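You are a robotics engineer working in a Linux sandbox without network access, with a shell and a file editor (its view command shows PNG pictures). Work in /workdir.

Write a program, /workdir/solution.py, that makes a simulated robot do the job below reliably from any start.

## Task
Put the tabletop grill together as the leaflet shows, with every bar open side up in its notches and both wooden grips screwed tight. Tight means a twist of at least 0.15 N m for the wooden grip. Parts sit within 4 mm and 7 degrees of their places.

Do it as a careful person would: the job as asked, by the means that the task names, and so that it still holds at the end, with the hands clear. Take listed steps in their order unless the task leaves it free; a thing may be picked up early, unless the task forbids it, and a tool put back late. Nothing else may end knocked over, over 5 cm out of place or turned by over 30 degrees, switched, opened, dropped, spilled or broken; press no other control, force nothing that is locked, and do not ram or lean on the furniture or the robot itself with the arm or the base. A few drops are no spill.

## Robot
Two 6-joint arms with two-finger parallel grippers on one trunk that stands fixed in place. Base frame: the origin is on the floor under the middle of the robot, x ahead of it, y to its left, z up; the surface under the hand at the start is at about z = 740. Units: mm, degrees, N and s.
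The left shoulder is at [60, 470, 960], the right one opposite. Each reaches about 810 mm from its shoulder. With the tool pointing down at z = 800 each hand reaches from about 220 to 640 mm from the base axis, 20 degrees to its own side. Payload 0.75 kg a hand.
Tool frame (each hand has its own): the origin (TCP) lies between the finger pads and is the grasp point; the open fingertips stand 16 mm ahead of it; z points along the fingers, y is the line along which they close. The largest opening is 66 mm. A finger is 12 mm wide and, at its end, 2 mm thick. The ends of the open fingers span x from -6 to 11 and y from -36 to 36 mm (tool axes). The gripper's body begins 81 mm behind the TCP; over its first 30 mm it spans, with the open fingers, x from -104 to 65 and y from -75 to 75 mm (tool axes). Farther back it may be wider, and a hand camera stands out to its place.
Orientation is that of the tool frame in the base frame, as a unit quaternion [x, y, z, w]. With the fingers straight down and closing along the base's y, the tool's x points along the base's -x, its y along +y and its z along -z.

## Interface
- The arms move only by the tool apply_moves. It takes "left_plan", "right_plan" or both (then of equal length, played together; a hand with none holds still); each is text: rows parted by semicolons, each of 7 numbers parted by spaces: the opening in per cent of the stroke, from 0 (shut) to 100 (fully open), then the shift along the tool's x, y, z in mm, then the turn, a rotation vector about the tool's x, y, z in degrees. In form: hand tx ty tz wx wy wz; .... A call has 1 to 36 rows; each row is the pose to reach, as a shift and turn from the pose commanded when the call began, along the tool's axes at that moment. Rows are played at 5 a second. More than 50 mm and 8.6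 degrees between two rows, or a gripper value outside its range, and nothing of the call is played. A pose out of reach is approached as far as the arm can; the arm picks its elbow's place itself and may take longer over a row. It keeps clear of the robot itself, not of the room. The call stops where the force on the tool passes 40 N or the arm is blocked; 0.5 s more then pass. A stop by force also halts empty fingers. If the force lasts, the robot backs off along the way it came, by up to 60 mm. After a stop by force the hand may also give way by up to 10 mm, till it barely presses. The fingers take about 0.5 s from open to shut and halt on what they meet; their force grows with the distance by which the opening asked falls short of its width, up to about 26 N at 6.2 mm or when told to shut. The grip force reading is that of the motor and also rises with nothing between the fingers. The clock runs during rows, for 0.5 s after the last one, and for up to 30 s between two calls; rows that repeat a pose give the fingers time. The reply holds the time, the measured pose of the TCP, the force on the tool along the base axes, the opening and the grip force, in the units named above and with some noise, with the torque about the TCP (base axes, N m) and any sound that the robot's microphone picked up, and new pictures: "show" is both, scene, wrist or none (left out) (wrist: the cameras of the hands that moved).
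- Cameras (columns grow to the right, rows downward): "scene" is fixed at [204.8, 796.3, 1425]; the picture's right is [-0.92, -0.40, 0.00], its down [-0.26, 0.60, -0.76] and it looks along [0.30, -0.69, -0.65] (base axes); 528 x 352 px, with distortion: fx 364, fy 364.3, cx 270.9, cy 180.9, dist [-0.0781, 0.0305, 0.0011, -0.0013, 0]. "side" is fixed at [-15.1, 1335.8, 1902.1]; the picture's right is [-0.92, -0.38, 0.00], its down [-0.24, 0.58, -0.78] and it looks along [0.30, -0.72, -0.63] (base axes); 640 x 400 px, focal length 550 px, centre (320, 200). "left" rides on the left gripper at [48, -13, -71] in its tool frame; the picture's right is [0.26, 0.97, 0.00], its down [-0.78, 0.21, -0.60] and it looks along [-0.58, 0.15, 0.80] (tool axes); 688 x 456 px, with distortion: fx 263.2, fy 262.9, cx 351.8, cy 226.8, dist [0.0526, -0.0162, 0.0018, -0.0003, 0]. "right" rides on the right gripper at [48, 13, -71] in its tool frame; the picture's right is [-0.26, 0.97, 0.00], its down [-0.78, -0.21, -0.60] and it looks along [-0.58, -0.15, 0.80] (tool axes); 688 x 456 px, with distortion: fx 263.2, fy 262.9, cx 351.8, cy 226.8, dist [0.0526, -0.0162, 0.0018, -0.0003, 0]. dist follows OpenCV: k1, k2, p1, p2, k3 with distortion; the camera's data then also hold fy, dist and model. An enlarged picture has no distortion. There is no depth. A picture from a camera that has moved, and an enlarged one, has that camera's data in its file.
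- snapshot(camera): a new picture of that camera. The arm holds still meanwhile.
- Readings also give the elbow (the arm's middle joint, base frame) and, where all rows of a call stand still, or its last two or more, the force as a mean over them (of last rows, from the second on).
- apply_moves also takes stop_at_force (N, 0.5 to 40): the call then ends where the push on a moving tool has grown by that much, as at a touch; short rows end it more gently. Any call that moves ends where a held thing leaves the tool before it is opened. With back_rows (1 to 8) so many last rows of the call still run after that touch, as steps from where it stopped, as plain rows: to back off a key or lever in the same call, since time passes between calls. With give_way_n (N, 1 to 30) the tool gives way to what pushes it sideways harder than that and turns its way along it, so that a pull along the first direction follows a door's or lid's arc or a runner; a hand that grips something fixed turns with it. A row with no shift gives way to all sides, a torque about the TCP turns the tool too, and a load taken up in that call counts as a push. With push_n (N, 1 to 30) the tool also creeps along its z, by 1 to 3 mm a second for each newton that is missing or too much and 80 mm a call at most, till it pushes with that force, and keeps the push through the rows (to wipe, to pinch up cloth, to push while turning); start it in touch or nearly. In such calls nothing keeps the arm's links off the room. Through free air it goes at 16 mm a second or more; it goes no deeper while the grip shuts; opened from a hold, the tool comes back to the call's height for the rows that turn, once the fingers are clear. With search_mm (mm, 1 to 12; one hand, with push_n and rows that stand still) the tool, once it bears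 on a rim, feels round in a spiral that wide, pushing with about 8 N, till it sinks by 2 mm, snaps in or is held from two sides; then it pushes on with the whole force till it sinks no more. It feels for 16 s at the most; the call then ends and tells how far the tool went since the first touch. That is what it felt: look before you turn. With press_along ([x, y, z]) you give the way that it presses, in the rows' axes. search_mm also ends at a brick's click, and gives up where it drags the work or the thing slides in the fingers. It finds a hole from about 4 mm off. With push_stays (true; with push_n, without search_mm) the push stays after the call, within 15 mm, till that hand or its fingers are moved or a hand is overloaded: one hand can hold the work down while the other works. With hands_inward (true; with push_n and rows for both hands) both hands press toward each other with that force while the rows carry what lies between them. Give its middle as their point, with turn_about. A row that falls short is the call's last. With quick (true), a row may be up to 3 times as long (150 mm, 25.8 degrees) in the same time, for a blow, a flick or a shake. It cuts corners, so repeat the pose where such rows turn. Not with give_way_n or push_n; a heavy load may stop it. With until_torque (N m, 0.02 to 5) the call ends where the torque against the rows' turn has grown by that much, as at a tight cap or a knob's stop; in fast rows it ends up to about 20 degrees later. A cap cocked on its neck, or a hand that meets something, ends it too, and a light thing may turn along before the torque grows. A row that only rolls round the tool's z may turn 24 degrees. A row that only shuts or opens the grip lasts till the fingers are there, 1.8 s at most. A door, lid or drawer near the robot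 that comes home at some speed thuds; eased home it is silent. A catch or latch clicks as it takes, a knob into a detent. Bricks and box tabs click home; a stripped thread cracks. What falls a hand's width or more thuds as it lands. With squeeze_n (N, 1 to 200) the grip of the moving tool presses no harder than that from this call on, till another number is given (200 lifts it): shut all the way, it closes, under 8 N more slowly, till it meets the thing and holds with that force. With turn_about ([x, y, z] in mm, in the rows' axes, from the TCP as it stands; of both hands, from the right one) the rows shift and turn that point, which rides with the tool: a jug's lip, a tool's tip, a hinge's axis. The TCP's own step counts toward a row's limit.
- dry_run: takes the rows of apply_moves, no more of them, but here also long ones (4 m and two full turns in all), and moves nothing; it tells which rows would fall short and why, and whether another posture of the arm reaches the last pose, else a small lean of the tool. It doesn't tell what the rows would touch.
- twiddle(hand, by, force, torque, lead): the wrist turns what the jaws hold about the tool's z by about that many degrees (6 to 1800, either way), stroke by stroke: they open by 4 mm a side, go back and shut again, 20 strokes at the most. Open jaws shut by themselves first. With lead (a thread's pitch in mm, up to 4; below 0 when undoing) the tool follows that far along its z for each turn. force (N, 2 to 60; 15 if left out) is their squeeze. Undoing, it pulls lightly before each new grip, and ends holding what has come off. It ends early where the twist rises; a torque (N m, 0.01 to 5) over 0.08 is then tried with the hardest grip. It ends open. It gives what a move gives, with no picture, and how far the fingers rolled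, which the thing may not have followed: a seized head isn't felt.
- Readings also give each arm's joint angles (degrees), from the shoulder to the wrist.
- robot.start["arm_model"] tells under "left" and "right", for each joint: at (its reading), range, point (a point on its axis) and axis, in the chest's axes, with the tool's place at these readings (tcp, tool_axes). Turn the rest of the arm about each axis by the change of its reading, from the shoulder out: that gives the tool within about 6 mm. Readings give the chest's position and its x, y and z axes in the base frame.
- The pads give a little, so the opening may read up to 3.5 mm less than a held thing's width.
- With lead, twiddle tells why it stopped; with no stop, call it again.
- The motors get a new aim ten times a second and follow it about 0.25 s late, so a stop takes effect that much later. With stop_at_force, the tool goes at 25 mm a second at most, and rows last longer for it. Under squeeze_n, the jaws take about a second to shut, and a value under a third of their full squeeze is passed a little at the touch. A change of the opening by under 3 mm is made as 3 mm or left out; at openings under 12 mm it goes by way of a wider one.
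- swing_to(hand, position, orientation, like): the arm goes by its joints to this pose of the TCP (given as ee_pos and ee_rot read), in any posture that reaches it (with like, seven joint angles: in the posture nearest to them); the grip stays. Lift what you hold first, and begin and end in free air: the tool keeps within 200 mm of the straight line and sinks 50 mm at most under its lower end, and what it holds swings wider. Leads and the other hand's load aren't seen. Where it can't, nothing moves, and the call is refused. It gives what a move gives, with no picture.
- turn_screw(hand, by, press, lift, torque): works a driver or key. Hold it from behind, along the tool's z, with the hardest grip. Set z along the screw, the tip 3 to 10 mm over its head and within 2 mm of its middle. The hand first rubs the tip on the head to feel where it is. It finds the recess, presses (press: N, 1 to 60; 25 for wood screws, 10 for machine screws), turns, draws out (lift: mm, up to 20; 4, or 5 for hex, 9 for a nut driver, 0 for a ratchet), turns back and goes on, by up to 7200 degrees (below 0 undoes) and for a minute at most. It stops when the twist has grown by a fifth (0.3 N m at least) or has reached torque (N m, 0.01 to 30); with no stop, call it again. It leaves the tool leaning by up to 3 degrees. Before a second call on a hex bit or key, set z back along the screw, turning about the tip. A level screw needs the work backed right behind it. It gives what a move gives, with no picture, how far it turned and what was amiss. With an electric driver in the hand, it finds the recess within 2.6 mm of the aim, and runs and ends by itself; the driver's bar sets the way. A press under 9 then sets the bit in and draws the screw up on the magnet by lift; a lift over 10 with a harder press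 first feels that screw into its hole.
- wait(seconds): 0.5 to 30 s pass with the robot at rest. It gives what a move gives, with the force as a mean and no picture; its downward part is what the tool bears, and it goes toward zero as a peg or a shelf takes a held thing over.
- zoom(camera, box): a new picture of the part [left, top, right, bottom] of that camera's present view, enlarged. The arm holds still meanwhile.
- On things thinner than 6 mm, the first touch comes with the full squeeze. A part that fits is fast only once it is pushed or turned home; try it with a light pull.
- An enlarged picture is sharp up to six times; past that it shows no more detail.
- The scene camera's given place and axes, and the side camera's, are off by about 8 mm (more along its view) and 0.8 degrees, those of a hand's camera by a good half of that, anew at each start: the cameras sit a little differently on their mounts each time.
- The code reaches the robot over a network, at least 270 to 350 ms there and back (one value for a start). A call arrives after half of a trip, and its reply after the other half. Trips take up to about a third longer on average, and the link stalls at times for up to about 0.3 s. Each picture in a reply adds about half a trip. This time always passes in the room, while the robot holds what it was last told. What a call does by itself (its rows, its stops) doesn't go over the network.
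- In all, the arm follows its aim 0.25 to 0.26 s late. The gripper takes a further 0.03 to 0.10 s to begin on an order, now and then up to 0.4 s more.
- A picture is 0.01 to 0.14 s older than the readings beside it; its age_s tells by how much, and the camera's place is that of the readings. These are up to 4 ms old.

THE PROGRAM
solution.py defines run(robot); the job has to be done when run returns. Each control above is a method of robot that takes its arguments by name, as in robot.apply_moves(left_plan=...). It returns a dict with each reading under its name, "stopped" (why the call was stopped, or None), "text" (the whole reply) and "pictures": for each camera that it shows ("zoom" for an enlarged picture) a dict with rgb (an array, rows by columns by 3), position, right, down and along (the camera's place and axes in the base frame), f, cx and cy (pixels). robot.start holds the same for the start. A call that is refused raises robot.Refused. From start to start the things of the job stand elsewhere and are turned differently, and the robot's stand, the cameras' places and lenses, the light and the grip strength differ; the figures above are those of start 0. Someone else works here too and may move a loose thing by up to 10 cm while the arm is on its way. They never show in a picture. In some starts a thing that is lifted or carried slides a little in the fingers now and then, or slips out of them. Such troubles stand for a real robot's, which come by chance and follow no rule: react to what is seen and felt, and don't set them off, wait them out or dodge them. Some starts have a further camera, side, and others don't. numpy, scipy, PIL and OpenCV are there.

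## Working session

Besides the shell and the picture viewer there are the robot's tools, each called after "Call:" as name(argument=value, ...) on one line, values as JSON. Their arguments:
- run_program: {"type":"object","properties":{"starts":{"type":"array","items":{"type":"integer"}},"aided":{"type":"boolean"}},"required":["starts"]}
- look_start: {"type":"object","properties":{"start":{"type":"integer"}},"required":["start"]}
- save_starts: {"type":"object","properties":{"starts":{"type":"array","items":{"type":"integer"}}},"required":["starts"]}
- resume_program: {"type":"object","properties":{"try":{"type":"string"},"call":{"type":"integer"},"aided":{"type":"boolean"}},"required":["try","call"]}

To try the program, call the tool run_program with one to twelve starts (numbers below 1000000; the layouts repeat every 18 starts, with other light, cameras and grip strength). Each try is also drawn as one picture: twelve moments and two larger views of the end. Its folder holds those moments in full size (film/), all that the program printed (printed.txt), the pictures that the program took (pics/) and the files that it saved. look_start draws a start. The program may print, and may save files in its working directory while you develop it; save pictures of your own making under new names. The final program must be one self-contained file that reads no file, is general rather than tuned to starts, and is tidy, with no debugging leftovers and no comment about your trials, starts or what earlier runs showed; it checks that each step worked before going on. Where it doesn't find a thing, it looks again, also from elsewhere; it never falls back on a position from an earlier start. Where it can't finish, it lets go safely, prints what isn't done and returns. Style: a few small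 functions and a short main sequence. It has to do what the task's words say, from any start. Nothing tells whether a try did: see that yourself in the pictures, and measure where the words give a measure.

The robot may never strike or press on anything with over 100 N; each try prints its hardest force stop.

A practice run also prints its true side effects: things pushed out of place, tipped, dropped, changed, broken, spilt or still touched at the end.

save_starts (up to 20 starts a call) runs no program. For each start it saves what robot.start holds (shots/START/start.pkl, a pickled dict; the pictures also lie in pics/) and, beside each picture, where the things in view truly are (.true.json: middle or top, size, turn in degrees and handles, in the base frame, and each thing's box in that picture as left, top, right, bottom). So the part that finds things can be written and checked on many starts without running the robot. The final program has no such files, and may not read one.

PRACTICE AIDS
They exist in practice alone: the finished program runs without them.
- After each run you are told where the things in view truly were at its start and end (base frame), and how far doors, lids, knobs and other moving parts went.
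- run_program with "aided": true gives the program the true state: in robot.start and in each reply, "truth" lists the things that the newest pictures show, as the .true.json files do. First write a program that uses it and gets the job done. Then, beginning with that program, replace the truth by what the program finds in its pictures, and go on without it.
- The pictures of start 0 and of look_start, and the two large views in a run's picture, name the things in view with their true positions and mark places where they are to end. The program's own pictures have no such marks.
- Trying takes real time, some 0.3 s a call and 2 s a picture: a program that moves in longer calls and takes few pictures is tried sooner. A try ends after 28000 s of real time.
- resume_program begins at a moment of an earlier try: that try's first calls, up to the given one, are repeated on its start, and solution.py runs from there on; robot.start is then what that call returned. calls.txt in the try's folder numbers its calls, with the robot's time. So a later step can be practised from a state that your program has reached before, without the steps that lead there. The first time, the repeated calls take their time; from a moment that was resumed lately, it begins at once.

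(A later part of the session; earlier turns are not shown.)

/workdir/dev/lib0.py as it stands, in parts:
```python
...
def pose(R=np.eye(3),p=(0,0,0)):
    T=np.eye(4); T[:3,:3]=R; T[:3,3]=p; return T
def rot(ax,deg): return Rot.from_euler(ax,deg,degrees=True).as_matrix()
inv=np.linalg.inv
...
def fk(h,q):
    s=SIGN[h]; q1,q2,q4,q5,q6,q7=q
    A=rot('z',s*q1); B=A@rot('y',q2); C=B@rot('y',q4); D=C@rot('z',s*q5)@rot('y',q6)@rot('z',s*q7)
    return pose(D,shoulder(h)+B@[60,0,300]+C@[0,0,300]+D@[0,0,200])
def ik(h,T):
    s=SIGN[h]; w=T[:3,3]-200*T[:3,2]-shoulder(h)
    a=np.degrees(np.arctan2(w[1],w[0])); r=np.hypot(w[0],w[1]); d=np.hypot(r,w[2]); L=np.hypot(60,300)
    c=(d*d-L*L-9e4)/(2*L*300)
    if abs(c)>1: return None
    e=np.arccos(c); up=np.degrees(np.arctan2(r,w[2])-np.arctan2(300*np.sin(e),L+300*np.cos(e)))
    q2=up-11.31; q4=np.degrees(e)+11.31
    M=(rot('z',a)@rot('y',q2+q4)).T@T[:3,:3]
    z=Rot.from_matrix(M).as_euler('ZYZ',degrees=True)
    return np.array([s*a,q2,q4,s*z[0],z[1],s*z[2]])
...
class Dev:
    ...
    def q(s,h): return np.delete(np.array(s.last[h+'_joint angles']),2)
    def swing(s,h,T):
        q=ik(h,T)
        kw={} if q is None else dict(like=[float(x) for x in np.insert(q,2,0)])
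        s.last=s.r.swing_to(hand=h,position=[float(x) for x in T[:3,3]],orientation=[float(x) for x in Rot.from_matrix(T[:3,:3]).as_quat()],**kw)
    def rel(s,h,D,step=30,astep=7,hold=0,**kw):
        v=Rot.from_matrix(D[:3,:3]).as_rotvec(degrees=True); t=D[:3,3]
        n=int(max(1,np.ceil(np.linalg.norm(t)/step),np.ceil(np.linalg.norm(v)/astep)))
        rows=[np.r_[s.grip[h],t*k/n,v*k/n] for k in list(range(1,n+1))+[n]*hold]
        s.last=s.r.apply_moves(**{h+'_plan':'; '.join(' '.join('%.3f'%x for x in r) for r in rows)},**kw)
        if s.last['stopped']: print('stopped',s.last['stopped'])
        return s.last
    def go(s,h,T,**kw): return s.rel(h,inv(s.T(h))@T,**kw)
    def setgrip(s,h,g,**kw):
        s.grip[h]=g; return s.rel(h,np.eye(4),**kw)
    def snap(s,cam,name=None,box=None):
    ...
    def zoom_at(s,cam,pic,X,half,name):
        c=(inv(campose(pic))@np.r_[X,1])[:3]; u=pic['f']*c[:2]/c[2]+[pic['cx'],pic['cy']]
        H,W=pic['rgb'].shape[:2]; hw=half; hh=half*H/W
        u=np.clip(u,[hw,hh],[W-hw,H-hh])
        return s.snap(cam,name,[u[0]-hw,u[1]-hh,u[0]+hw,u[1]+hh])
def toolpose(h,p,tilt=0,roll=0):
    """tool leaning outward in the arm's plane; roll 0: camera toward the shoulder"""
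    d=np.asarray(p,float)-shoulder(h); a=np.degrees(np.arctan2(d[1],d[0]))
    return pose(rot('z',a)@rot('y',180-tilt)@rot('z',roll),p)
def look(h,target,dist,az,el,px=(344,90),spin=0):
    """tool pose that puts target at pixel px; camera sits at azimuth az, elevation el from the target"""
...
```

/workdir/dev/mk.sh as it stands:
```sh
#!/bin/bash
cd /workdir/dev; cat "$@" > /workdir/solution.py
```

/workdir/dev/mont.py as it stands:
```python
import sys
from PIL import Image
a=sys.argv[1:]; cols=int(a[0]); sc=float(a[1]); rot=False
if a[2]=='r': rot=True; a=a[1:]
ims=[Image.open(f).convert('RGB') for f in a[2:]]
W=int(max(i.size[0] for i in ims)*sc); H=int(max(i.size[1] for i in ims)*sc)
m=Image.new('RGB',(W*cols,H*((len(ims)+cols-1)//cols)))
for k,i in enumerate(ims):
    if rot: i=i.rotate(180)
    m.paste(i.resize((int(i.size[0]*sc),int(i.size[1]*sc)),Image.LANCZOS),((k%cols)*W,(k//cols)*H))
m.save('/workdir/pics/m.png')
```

View /workdir/pics/m1.png

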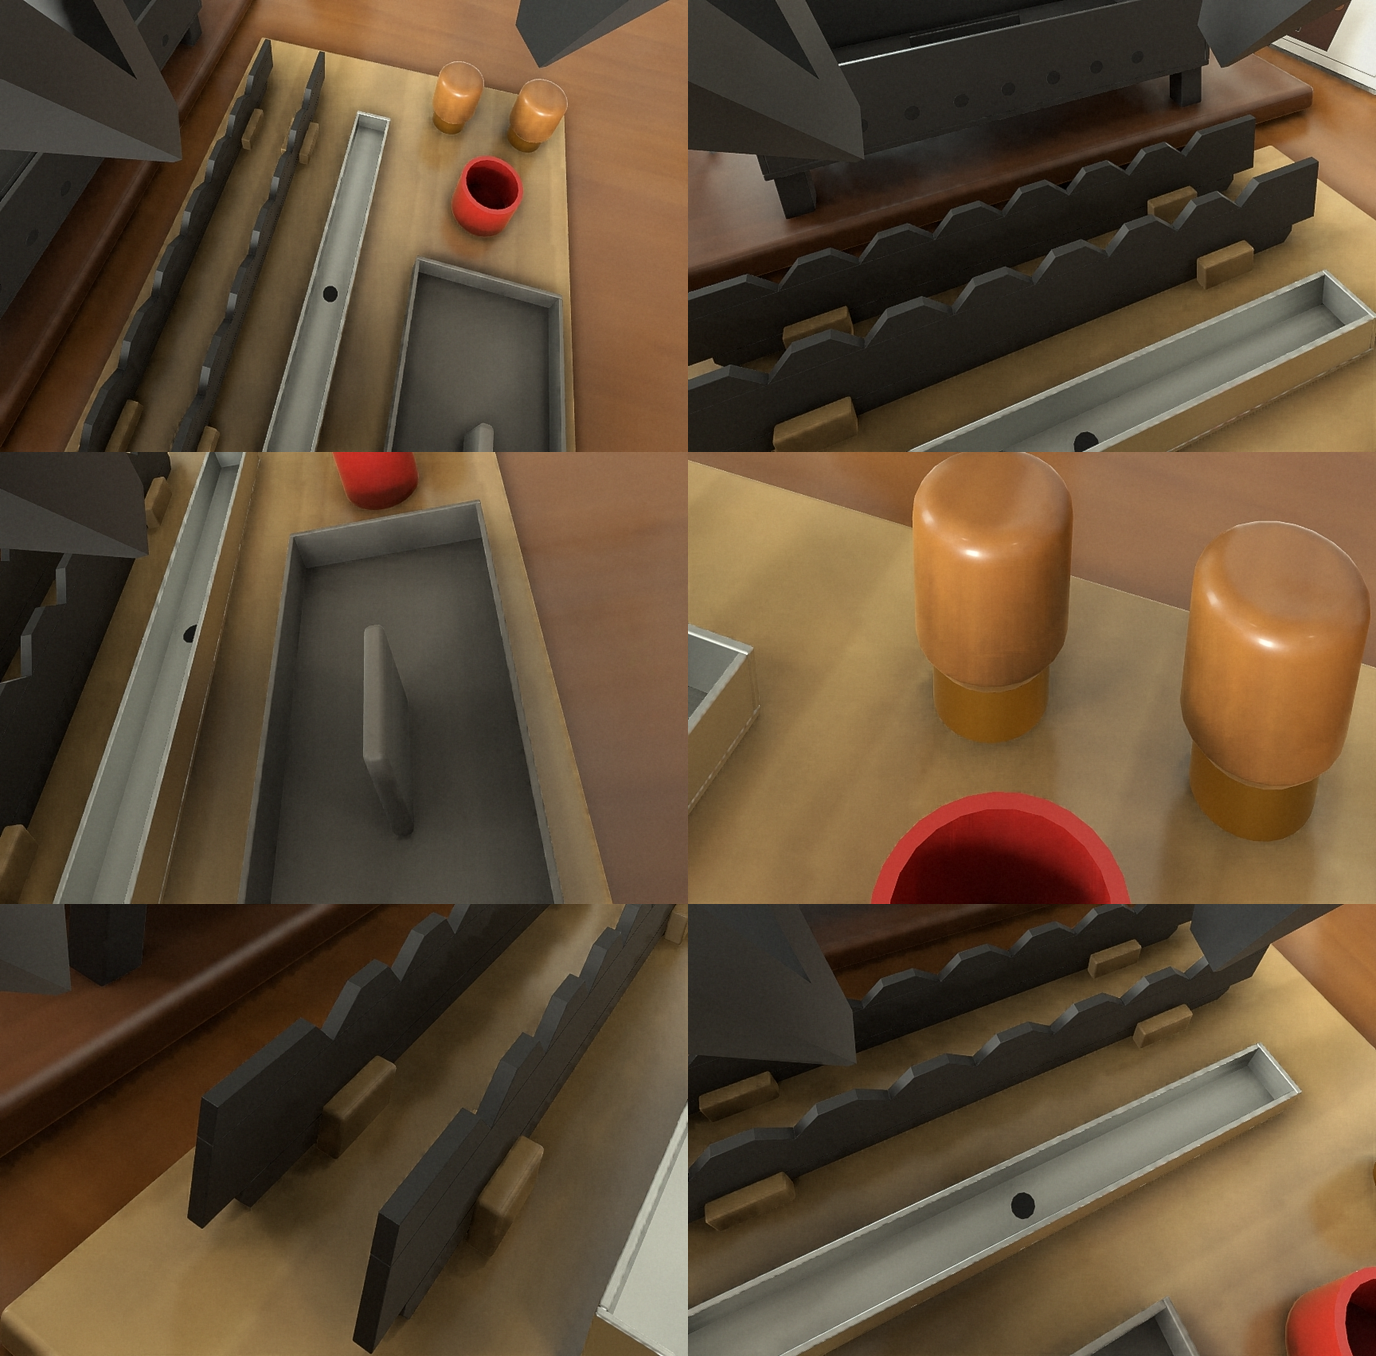

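View /workdir/pics/m2.png

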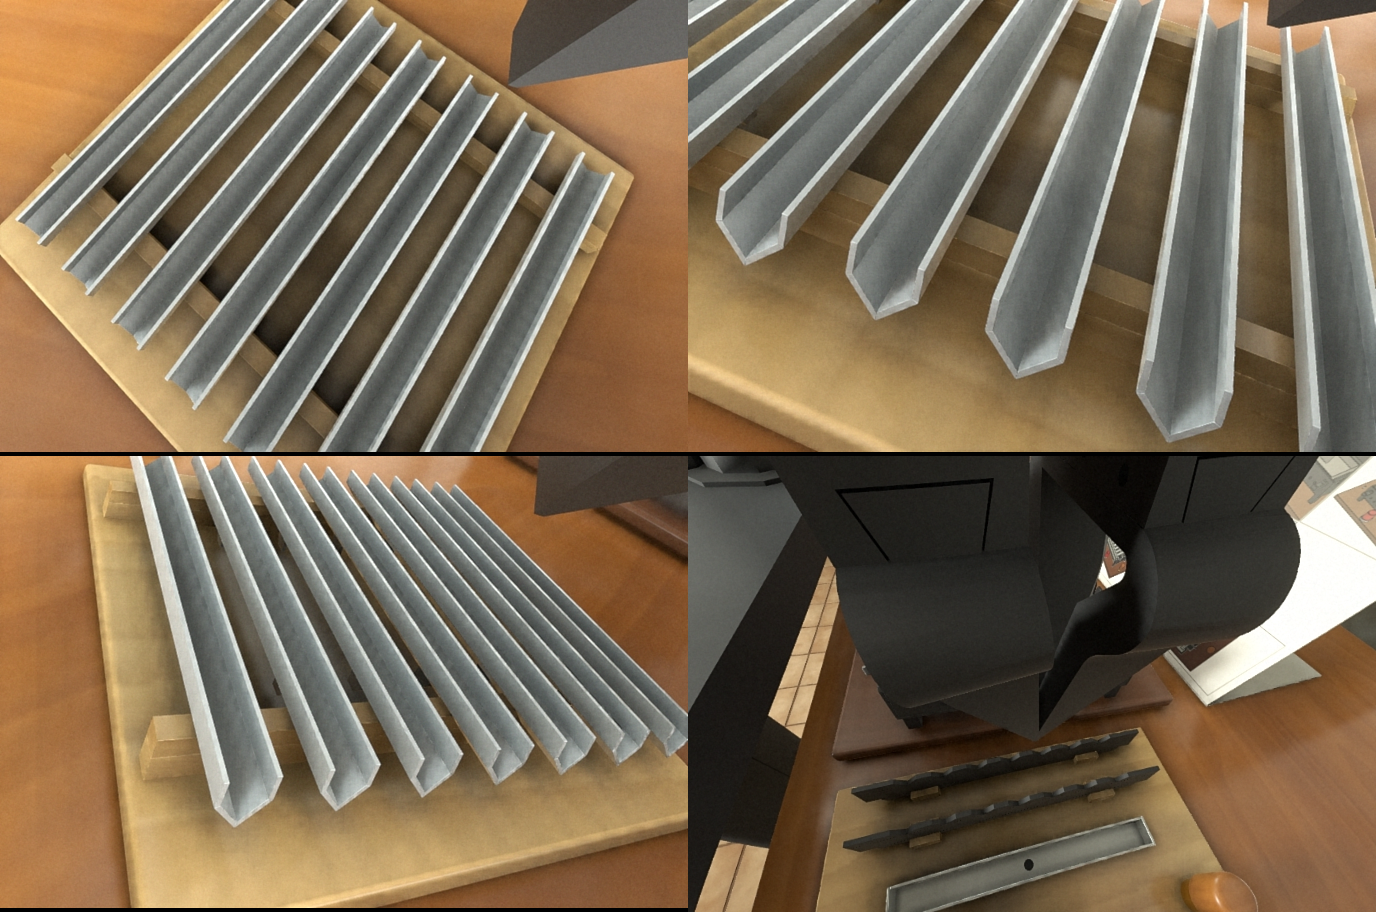

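View /workdir/pics/m.png

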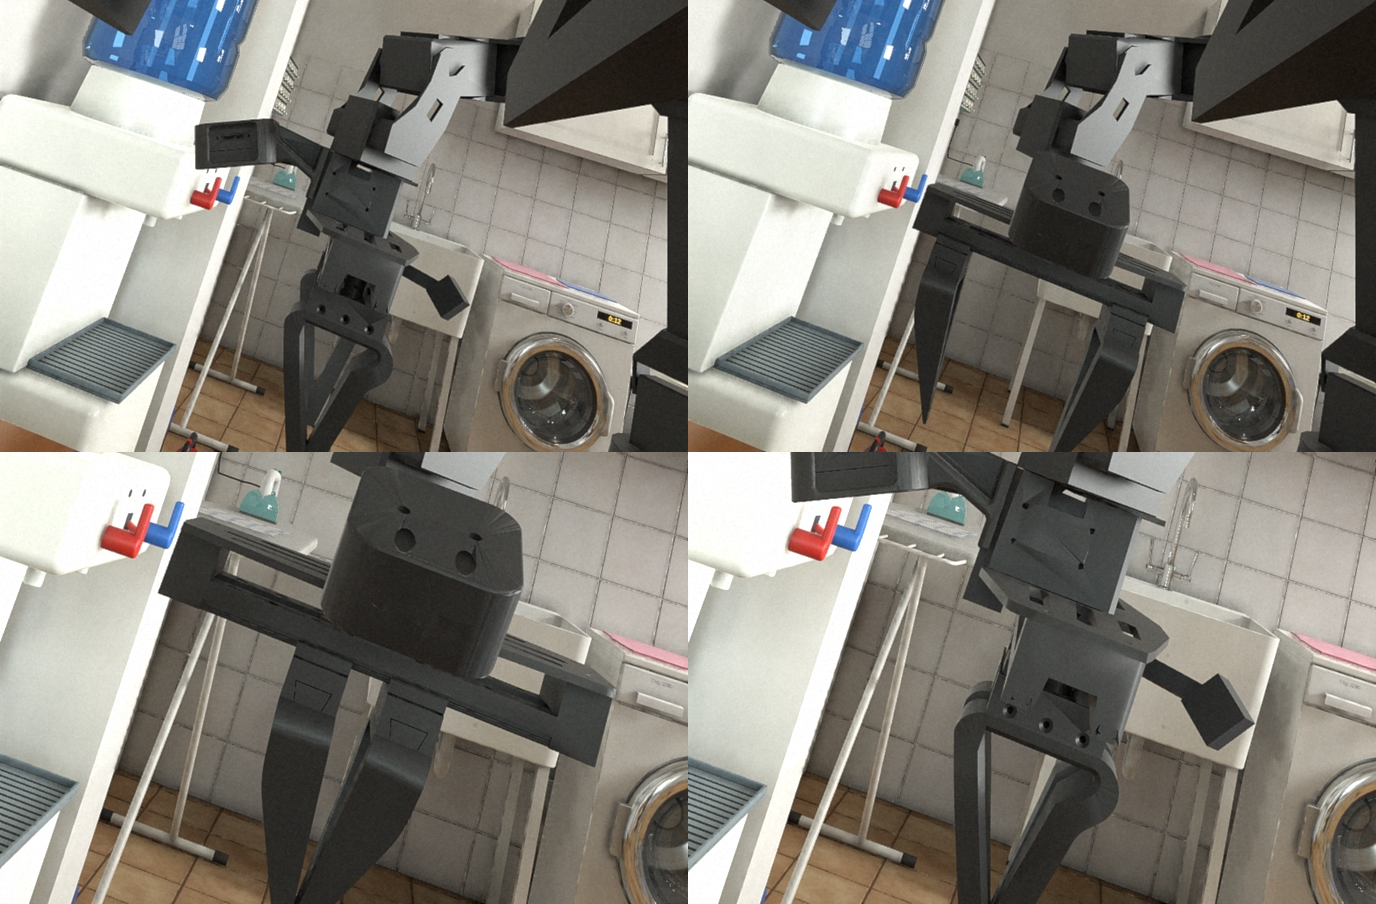

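```bash
cd /workdir/dev; cat > e1.py <<'E'
def run(robot):
    d=Dev(robot); L='left'
    def st(n): 
        r=d.last; print(n,r['left_ee_pos'],r['left_ft_force'],r['left_torque'],r['left_grip_width'],r['left_grasp_force'],r['stopped'],r['time'])
    d.swing('right',toolpose('right',[300,-350,1050]))
    T=pose(rot('z',-87)@rot('y',180),[409,25,900])
    d.swing(L,T); st('swing')
    for i in range(4):
        d.go(L,T); st('fix'); 
    d.snap(L,'a')
    T[2,3]=818; d.go(L,T); st('down'); d.go(L,T); st('down')
    d.setgrip(L,0); st('shut'); d.snap(L,'b'); print(d.last['text'])
    for i in range(4):
        T[1,3]+=25; d.go(L,T,step=5); st('drag')
    for i in range(3):
        T[:3,:3]=rot('z',-12)@T[:3,:3]; d.go(L,T,astep=2); st('turn')
    d.snap(L,'c')
    d.setgrip(L,50); T[2,3]=920; d.go(L,T); st('up')
    for dz in (1,1,1,1,1,1,1,1,-1,-1,-1,-1,-1,-1,-1,-1,-1,-1,-1,-1):
        d.rel(L,pose(p=[0,0,dz*2])); st('z%d'%dz)
E
./mk.sh lib0.py e1.py
```

```text
(no output)
```

Call:
run_program(starts=[0])

```text
start 0: the program ran to its end; ended at 55 s after 41 calls; force stops 1, the hardest at 40 N; side effects: none; picture: runs/006_start0/film.png
truly, at the start (base frame, mm): grill firebox middle [519.0, 34.0, 787.0], turned -177.0 degrees; grill bar middle [562.0, 484.0, 761.0], turned -105.0 degrees; grill bar middle [554.0, 455.0, 761.0], turned -105.0 degrees; grill bar middle [546.0, 426.0, 761.0], turned -105.0 degrees; grill bar middle [538.0, 397.0, 761.0], turned -105.0 degrees; grill bar middle [530.0, 368.0, 761.0], turned -105.0 degrees; grill bar middle [522.0, 339.0, 761.0], turned -105.0 degrees; grill bar middle [514.0, 310.0, 761.0], turned -105.0 degrees; notched bearer middle [517.0, -157.0, 766.0], turned -6.0 degrees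; notched bearer middle [513.0, -195.0, 766.0], turned -6.0 degrees; grease gutter middle [509.0, -237.0, 756.0], turned -6.0 degrees; coal pan middle [441.0, -308.0, 767.0], turned -6.0 degrees; grease cup middle [569.0, -317.0, 765.0], turned -96.0 degrees; wooden grip middle [628.0, -298.0, 773.0], turned -96.0 degrees; wooden grip middle [623.0, -348.0, 773.0], turned -96.0 degrees; grill parts board middle [507.0, -251.0, 750.0], turned -96.0 degrees
truly, at the end (base frame, mm): grill firebox middle [521.0, 90.0, 787.0], turned 169.0 degrees; grill bar middle [562.0, 484.0, 761.0], turned -105.0 degrees; grill bar middle [554.0, 455.0, 761.0], turned -105.0 degrees; grill bar middle [546.0, 426.0, 761.0], turned -105.0 degrees; grill bar middle [538.0, 397.0, 761.0], turned -105.0 degrees; grill bar middle [530.0, 368.0, 761.0], turned -105.0 degrees; grill bar middle [522.0, 339.0, 761.0], turned -105.0 degrees; grill bar middle [514.0, 310.0, 761.0], turned -105.0 degrees; notched bearer middle [517.0, -157.0, 766.0], turned -6.0 degrees; notched bearer middle [513.0, -195.0, 766.0], turned -6.0 degrees; grease gutter middle [509.0, -237.0, 756.0], turned -6.0 degrees; coal pan middle [441.0, -308.0, 767.0], turned -6.0 degrees; grease cup middle [569.0, -317.0, 765.0], turned -96.0 degrees; wooden grip middle [628.0, -298.0, 773.0], turned -96.0 degrees; wooden grip middle [623.0, -348.0, 773.0], turned -96.0 degrees; grill bar board middle [538.0, 397.0, 751.0], turned -105.0 degrees
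 4.5 26.5 None 18.8
drag [411.7, 111.9, 804.2] [10.3, -16.5, -8.1] [-0.03, -0.2, -0.33] 6.0 25.8 None 20.8
drag [412.7, 131.8, 804.7] [21.3, -20.6, -15.2] [0.02, -0.39, -0.6] 6.6 25.9 None 22.4
stopped stopped in row 6 (left hand): the force on the tool passed its limit at 40 N (the readings are from after the stop); the commanded pose is now the measured one
turn [412.3, 133.2, 805.1] [2.0, -1.0, 0.8] [0.04, 0.23, -0.27] 4.5 26.2 stopped in row 6 (left hand): the force on the tool passed its limit at 40 N (the readings are from after the stop); the commanded pose is now the measured one 24.6
turn [411.6, 133.0, 804.9] [2.2, 2.4, -2.6] [-0.08, -0.3, 0.33] 3.5 25.9 None 27.0
turn [406.8, 130.3, 805.3] [6.4, -0.6, -9.6] [0.04, -0.2, 0.53] 7.1 26.0 None 29.5
up [405.6, 124.6, 919.8] [-2.0, 0.4, -6.1] [-0.19, -0.06, -0.01] 33.3 0.1 None 33.3
z1 [406.0, 124.9, 921.0] [0.5, -0.3, -3.6] [0.03, 0.16, 0.01] 33.3 0.0 None 34.4
z1 [406.6, 124.3, 921.4] [0.1, -1.6, -2.9] [0.07, 0.21, 0.0] 33.3 0.0 None 35.4
z1 [407.6, 123.2, 921.8] [3.0, -2.4, -1.1] [0.12, 0.21, -0.01] 33.3 0.0 None 36.5
z1 [408.5, 122.7, 922.1] [3.7, -4.3, -0.1] [0.12, 0.22, -0.01] 33.3 0.0 None 37.6
z1 [409.2, 121.7, 922.0] [7.3, -6.6, 1.6] [0.14, 0.21, 0.0] 33.3 0.0 None 38.7
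z1 [409.5, 121.2, 921.8] [7.9, -7.8, 2.6] [0.14, 0.23, -0.01] 33.3 0.0 None 39.8
z1 [410.2, 120.8, 921.7] [6.1, -7.0, 2.6] [0.13, 0.18, 0.01] 33.3 0.0 None 41.0
z1 [410.3, 120.7, 921.2] [6.3, -5.7, 3.5] [0.15, 0.22, 0.01] 33.3 0.0 None 42.1
z-1 [410.3, 120.8, 920.6] [6.6, -6.9, 2.0] [-0.01, 0.08, 0.0] 33.3 0.0 None 43.2
z-1 [409.6, 121.6, 920.3] [1.0, -0.8, -1.2] [-0.17, -0.13, 0.03] 33.3 0.2 None 44.2
z-1 [408.7, 122.4, 920.7] [-1.5, 1.2, -3.4] [-0.21, -0.11, 0.04] 33.3 0.0 None 45.3
z-1 [407.9, 123.4, 921.1] [-5.4, 5.0, -5.0] [-0.13, -0.19, 0.01] 33.3 0.0 None 46.4
z-1 [407.8, 123.6, 922.0] [-5.3, 4.7, -5.4] [-0.14, -0.22, -0.01] 33.3 0.0 None 47.5
z-1 [407.7, 123.7, 922.8] [-5.5, 5.0, -5.1] [-0.12, -0.15, 0.02] 33.3 0.0 None 48.6
z-1 [407.6, 123.8, 924.7] [-4.2, 5.3, -4.8] [-0.14, -0.17, -0.01] 33.3 0.1 None 49.7
z-1 [407.4, 123.9, 925.6] [-4.3, 3.6, -5.1] [-0.14, -0.21, 0.06] 33.3 0.0 None 50.7
z-1 [407.3, 124.3, 926.1] [-3.0, 2.8, -5.4] [-0.11, -0.16, 0.01] 33.3 0.1 None 51.8
z-1 [407.4, 124.2, 927.9] [-3.3, 2.8, -5.1] [-0.11, -0.17, 0.01] 33.3 0.0 None 52.8
z-1 [407.2, 124.5, 928.9] [-2.4, 3.0, -7.4] [-0.15, -0.2, 0.0] 33.3 0.1 None 53.9
z-1 [407.7, 124.1, 931.4] [-3.0, 2.8, -6.0] [-0.13, -0.19, 0.03] 33.3 0.0 None 55.0
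```

```bash
cd /workdir/runs/006_start0; head -48 printed.txt | cut -c1-200 | grep -v -E "^(right|chest|left_j|left_el)"; python3 ../../dev/mont.py 2 0.8 a.png b.png c.png film/10*.png
```

```text
swing [407.4, 29.7, 892.5] [-13.0, 17.2, -2.4] [0.0, 0.19, 0.04] 65.9 0.1 None 4.0
fix [409.8, 24.6, 899.9] [-14.0, 19.7, -2.6] [-0.16, -0.12, 0.01] 65.9 0.0 None 5.1
fix [408.8, 23.6, 900.0] [-2.0, 2.2, 0.4] [0.06, 0.11, -0.01] 65.9 0.0 None 6.3
fix [409.1, 23.3, 895.5] [8.6, -10.7, 3.5] [0.12, 0.21, 0.0] 65.9 0.0 None 7.3
fix [407.2, 25.7, 895.3] [-4.4, 4.7, -1.9] [-0.1, -0.23, 0.01] 65.9 0.1 None 8.4
down [412.2, 21.8, 833.2] [2.5, -4.0, 4.9] [0.23, 0.05, 0.0] 65.9 0.1 None 10.7
down [409.4, 25.9, 817.9] [2.4, -3.8, 4.4] [0.14, 0.21, 0.02] 65.9 0.1 None 11.7
shut [403.2, 24.3, 815.4] [-5.6, 3.6, 6.6] [-0.04, -0.16, -0.06] 2.9 25.7 None 13.2
time: 13.2
left_ee_pos: [403.2, 24.3, 815.4]
left_ee_rot: [0.693, 0.721, -0.004, -0.004]
left_ft_force: [-5.6, 3.6, 6.6]
left_mean force: [-1.02, -0.96, 6.33]
left_torque: [-0.04, -0.16, -0.06]
left_grip_width: 2.9
left_grasp_force: 25.7
left joints allow a turn about the tool's z of: [140.0, -210.0]
drag [401.1, 34.5, 814.2] [10.4, -25.4, 3.2] [-0.03, 0.2, -0.25] 2.9 25.9 None 16.1
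drag [402.3, 77.6, 805.4] [3.9, -20.4, 0.6] [-0.15, -0.31, -0.3] 4.5 26.5 None 18.8
drag [411.7, 111.9, 804.2] [10.3, -16.5, -8.1] [-0.03, -0.2, -0.33] 6.0 25.8 None 20.8
drag [412.7, 131.8, 804.7] [21.3, -20.6, -15.2] [0.02, -0.39, -0.6] 6.6 25.9 None 22.4
stopped stopped in row 6 (left hand): the force on the tool passed its limit at 40 N (the readings are from after the stop); the commanded pose is now the measured one
turn [412.3, 133.2, 805.1] [2.0, -1.0, 0.8] [0.04, 0.23, -0.27] 4.5 26.2 stopped in row 6 (left hand): the force on the tool passed its limit at 40 N (the readings are from after the stop); the comman
turn [411.6, 133.0, 804.9] [2.2, 2.4, -2.6] [-0.08, -0.3, 0.33] 3.5 25.9 None 27.0
turn [406.8, 130.3, 805.3] [6.4, -0.6, -9.6] [0.04, -0.2, 0.53] 7.1 26.0 None 29.5
up [405.6, 124.6, 919.8] [-2.0, 0.4, -6.1] [-0.19, -0.06, -0.01] 33.3 0.1 None 33.3
z1 [406.0, 124.9, 921.0] [0.5, -0.3, -3.6] [0.03, 0.16, 0.01] 33.3 0.0 None 34.4
z1 [406.6, 124.3, 921.4] [0.1, -1.6, -2.9] [0.07, 0.21, 0.0] 33.3 0.0 None 35.4
z1 [407.6, 123.2, 921.8] [3.0, -2.4, -1.1] [0.12, 0.21, -0.01] 33.3 0.0 None 36.5
z1 [408.5, 122.7, 922.1] [3.7, -4.3, -0.1] [0.12, 0.22, -0.01] 33.3 0.0 None 37.6
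z1 [409.2, 121.7, 922.0] [7.3, -6.6, 1.6] [0.14, 0.21, 0.0] 33.3 0.0 None 38.7
z1 [409.5, 121.2, 921.8] [7.9, -7.8, 2.6] [0.14, 0.23, -0.01] 33.3 0.0 None 39.8
z1 [410.2, 120.8, 921.7] [6.1, -7.0, 2.6] [0.13, 0.18, 0.01] 33.3 0.0 None 41.0
z1 [410.3, 120.7, 921.2] [6.3, -5.7, 3.5] [0.15, 0.22, 0.01] 33.3 0.0 None 42.1
z-1 [410.3, 120.8, 920.6] [6.6, -6.9, 2.0] [-0.01, 0.08, 0.0] 33.3 0.0 None 43.2
```

View /workdir/pics/m.png

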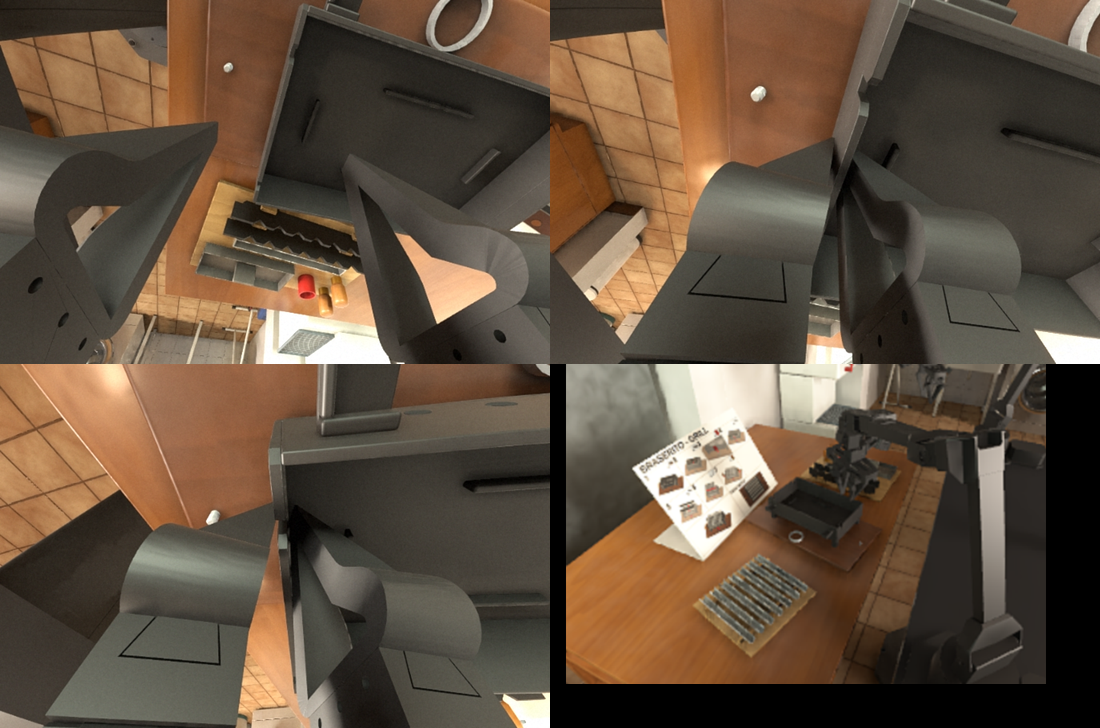

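```bash
cd /workdir/dev; sed -i 's/B@\[60,0,300\]+C@\[0,0,300\]+D@\[0,0,200\]/B@[59.55,0,300]+C@[0,0,300]+D@[0,0,199.74]/; s/w=T\[:3,3\]-200\*/w=T[:3,3]-199.74*/; s/L=np.hypot(60,300)/L=np.hypot(59.55,300)/; s/11\.31/11.227/g' lib0.py
cat > e1.py <<'E'
def view(d,h,name,tg,dist,az,el,half):
    T=look(h,tg,dist,az,el)
    if T is None: print(name,'none'); return
    if T[2,3]<875: print(name,'low',T[:3,3]); return
    try: d.swing(h,T)
    except Exception as e: print(name,e); return
    p=d.snap(h,name); d.zoom_at(h,p,tg,half,name+'z')
def run(robot):
    d=Dev(robot)
    R='right';L='left'
    d.swing(R,toolpose(R,[300,-400,1050]))
    F=np.array([397,30,790.])
    views=[(F,400,150,62,200),(F,400,180,45,200),(F,330,100,50,180),(F+[-60,90,10],200,170,45,110),(F+[0,110,20],200,90,40,120),(F+[0,100,20],220,130,80,140),(F+[-70,0,-10],230,185,45,150),(F+[10,165,-30],200,120,50,57)]
    for i,v in enumerate(views): view(d,L,f'L{i}',*v)
    d.swing(L,toolpose(L,[300,400,1050]))
    views=[(F,400,-150,62,200),(F,330,-100,50,180),(F+[-60,-90,10],200,-170,45,110),(F+[0,-110,20],200,-90,40,120),(F+[0,-100,20],220,-130,80,140),(F+[0,-30,0],260,-130,75,170)]
    for i,v in enumerate(views): view(d,R,f'R{i}',*v)
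    # joint steps
    log=[]
    for h,p in((R,[400,-250,950]),(L,[480,200,950])):
        T=toolpose(h,p,10); d.swing(h,T); qc=ik(h,T)
        seq=[1]*8+[-1]*16+[1]*16+[-4]*4+[4]*4+[-16,16,-16,8]
        for s in seq:
            qn=qc+s*np.array([.2,.2,.2,.5,.5,.5])
            d.rel(h,inv(fk(h,qc))@fk(h,qn),hold=1); qc=qn
            log.append((h,qc,d.q(h),d.T(h),d.last[h+'_ft_force'],d.last[h+'_torque']))
    pickle.dump(log,open('log.pkl','wb'))
E
./mk.sh lib0.py e1.py
```

```text
(no output)
```

Call:
run_program(starts=[11])

```text
start 11: the program ran to its end; ended at 202 s after 150 calls; force stops 0; side effects: none; picture: runs/007_start11/film.png
truly, at the start (base frame, mm): grill firebox middle [397.0, 30.0, 787.0], turned -90.0 degrees; grill bar middle [323.0, 467.0, 761.0], turned -79.0 degrees; grill bar middle [329.0, 437.0, 761.0], turned -79.0 degrees; grill bar middle [335.0, 408.0, 761.0], turned -79.0 degrees; grill bar middle [340.0, 378.0, 761.0], turned -79.0 degrees; grill bar middle [346.0, 349.0, 761.0], turned -79.0 degrees; grill bar middle [352.0, 320.0, 761.0], turned -79.0 degrees; grill bar middle [358.0, 290.0, 761.0], turned -79.0 degrees; notched bearer middle [408.0, -204.0, 766.0], turned -2.0 degrees; notched bearer middle [407.0, -242.0, 766.0], turned -2.0 degrees; grease gutter middle [405.0, -284.0, 756.0], turned -2.0 degrees; coal pan middle [342.0, -360.0, 767.0], turned -2.0 degrees; grease cup middle [470.0, -361.0, 765.0], turned -92.0 degrees; wooden grip middle [528.0, -338.0, 773.0], turned -92.0 degrees; wooden grip middle [526.0, -388.0, 773.0], turned -92.0 degrees; grill bar board middle [340.0, 378.0, 751.0], turned -79.0 degrees
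truly, at the end (base frame, mm): grill firebox middle [397.0, 30.0, 787.0], turned -90.0 degrees; grill bar middle [323.0, 467.0, 761.0], turned -79.0 degrees; grill bar middle [329.0, 437.0, 761.0], turned -79.0 degrees; grill bar middle [335.0, 408.0, 761.0], turned -79.0 degrees; grill bar middle [340.0, 378.0, 761.0], turned -79.0 degrees; grill bar middle [346.0, 349.0, 761.0], turned -79.0 degrees; grill bar middle [352.0, 320.0, 761.0], turned -79.0 degrees; grill bar middle [358.0, 290.0, 761.0], turned -79.0 degrees; notched bearer middle [408.0, -204.0, 766.0], turned -2.0 degrees; notched bearer middle [407.0, -242.0, 766.0], turned -2.0 degrees; grease gutter middle [405.0, -284.0, 756.0], turned -2.0 degrees; coal pan middle [342.0, -360.0, 767.0], turned -2.0 degrees; grease cup middle [470.0, -361.0, 765.0], turned -92.0 degrees; wooden grip middle [528.0, -338.0, 773.0], turned -92.0 degrees; wooden grip middle [526.0, -388.0, 773.0], turned -92.0 degrees; grill parts board middle [405.0, -298.0, 750.0], turned -92.0 degrees
```

```bash
cd /workdir/runs/007_start11; python3 -c "import matplotlib; print(matplotlib.__version__)"; python3 -c "import torch" ; python3 -c "import numba"; which gcc; cat > /workdir/dev/plot.py <<'E'
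import numpy as np, cv2
def plot(series,path,cols=3,W=420,H=260):
    """series: list of (title,[(x,y,style)...])"""
    rows=(len(series)+cols-1)//cols; im=np.full((rows*H,cols*W,3),255,np.uint8)
    C=[(200,0,0),(0,0,220),(0,150,0),(0,140,200),(150,0,150),(80,80,80)]
    for k,(t,ls) in enumerate(series):
        ox,oy=(k%cols)*W,(k//cols)*H
        X=np.concatenate([np.asarray(l[0],float) for l in ls]);Y=np.concatenate([np.asarray(l[1],float) for l in ls])
        x0,x1,y0,y1=X.min(),X.max()+1e-9,Y.min(),Y.max()+1e-9
        f=lambda x,y:(int(ox+45+(x-x0)/(x1-x0)*(W-60)),int(oy+H-25-(y-y0)/(y1-y0)*(H-50)))
        cv2.rectangle(im,f(x0,y0),f(x1,y1),(180,180,180))
        if y0<0<y1: cv2.line(im,f(x0,0),f(x1,0),(200,200,200))
        for j,l in enumerate(ls):
            P=[f(a,b) for a,b in zip(l[0],l[1])]
            for p in P: cv2.circle(im,p,2,C[j%6],-1)
            if len(l)<3: 
                for a,b in zip(P,P[1:]): cv2.line(im,a,b,C[j%6],1,cv2.LINE_AA)
        for s,p in((t,(ox+50,oy+15)),('%.3g'%y1,(ox,oy+30)),('%.3g'%y0,(ox,oy+H-25)),('%.3g'%x0,(ox+40,oy+H-10)),('%.3g'%x1,(ox+W-50,oy+H-10))): cv2.putText(im,s,p,0,0.4,(0,0,0),1,cv2.LINE_AA)
    cv2.imwrite(path,im)
E
python3 - <<'E'
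import sys; sys.path.insert(0,'/workdir/dev')
from lib0 import *; from plot import plot
log=pickle.load(open('log.pkl','rb'))
S=[]
for j in range(6):
    ls=[]
    for h in('right','left'):
        L=[l for l in log if l[0]==h]; qc=np.array([l[1] for l in L]); q=np.array([ik(h,l[3]) for l in L]); qr=np.array([l[2] for l in L])
        ls.append((qc[:,j]-qc[0,j],q[:,j]-qc[0,j]))
        if j==0: print((q-qr).mean(0),(q-qr).std(0)); print((qc-q)[-4:])
    S.append((f'joint {j}',ls))
plot(S,'/workdir/pics/m1.png')
E
python3 ../../dev/mont.py 2 1 L0z.png L1z.png L3z.png L4z.png R0z.png R3z.png
```

```text
[-0.01 -0.01  0.01  0.01 -0.04  0.05] [0.04 0.04 0.05 0.07 0.07 0.08]
[[-0.47 -1.98 -0.84  0.09 -0.   -0.62]
 [ 0.16 -0.21  0.04  0.02  0.31  0.22]
 [-0.05 -2.57 -0.25 -0.34 -0.5  -0.03]
 [ 0.16 -0.88  0.19  0.28  0.18  0.26]]
[ 0.   -0.01  0.02  0.02 -0.04  0.05] [0.03 0.05 0.06 0.06 0.06 0.07]
[[-0.14 -2.27 -1.06 -0.03 -0.35  0.03]
 [ 0.27 -0.07 -0.42 -0.02  0.33  0.51]
 [-0.19 -2.32 -0.98 -0.09 -0.24 -0.11]
 [ 0.21 -0.68 -0.22  0.17  0.05  0.03]]Traceback (most recent call last):
  File "<string>", line 1, in <module>
    import matplotlib; print(matplotlib.__version__)
    ^^^^^^^^^^^^^^^^^
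ModuleNotFoundError: No module named 'matplotlib'
Traceback (most recent call last):
  File "<string>", line 1, in <module>
    import torch
ModuleNotFoundError: No module named 'torch'
Traceback (most recent call last):
  File "<string>", line 1, in <module>
    import numba
ModuleNotFoundError: No module named 'numba'
which: no gcc in (/usr/local/sbin:/usr/local/bin:/usr/sbin:/usr/bin:/sbin:/bin)
```

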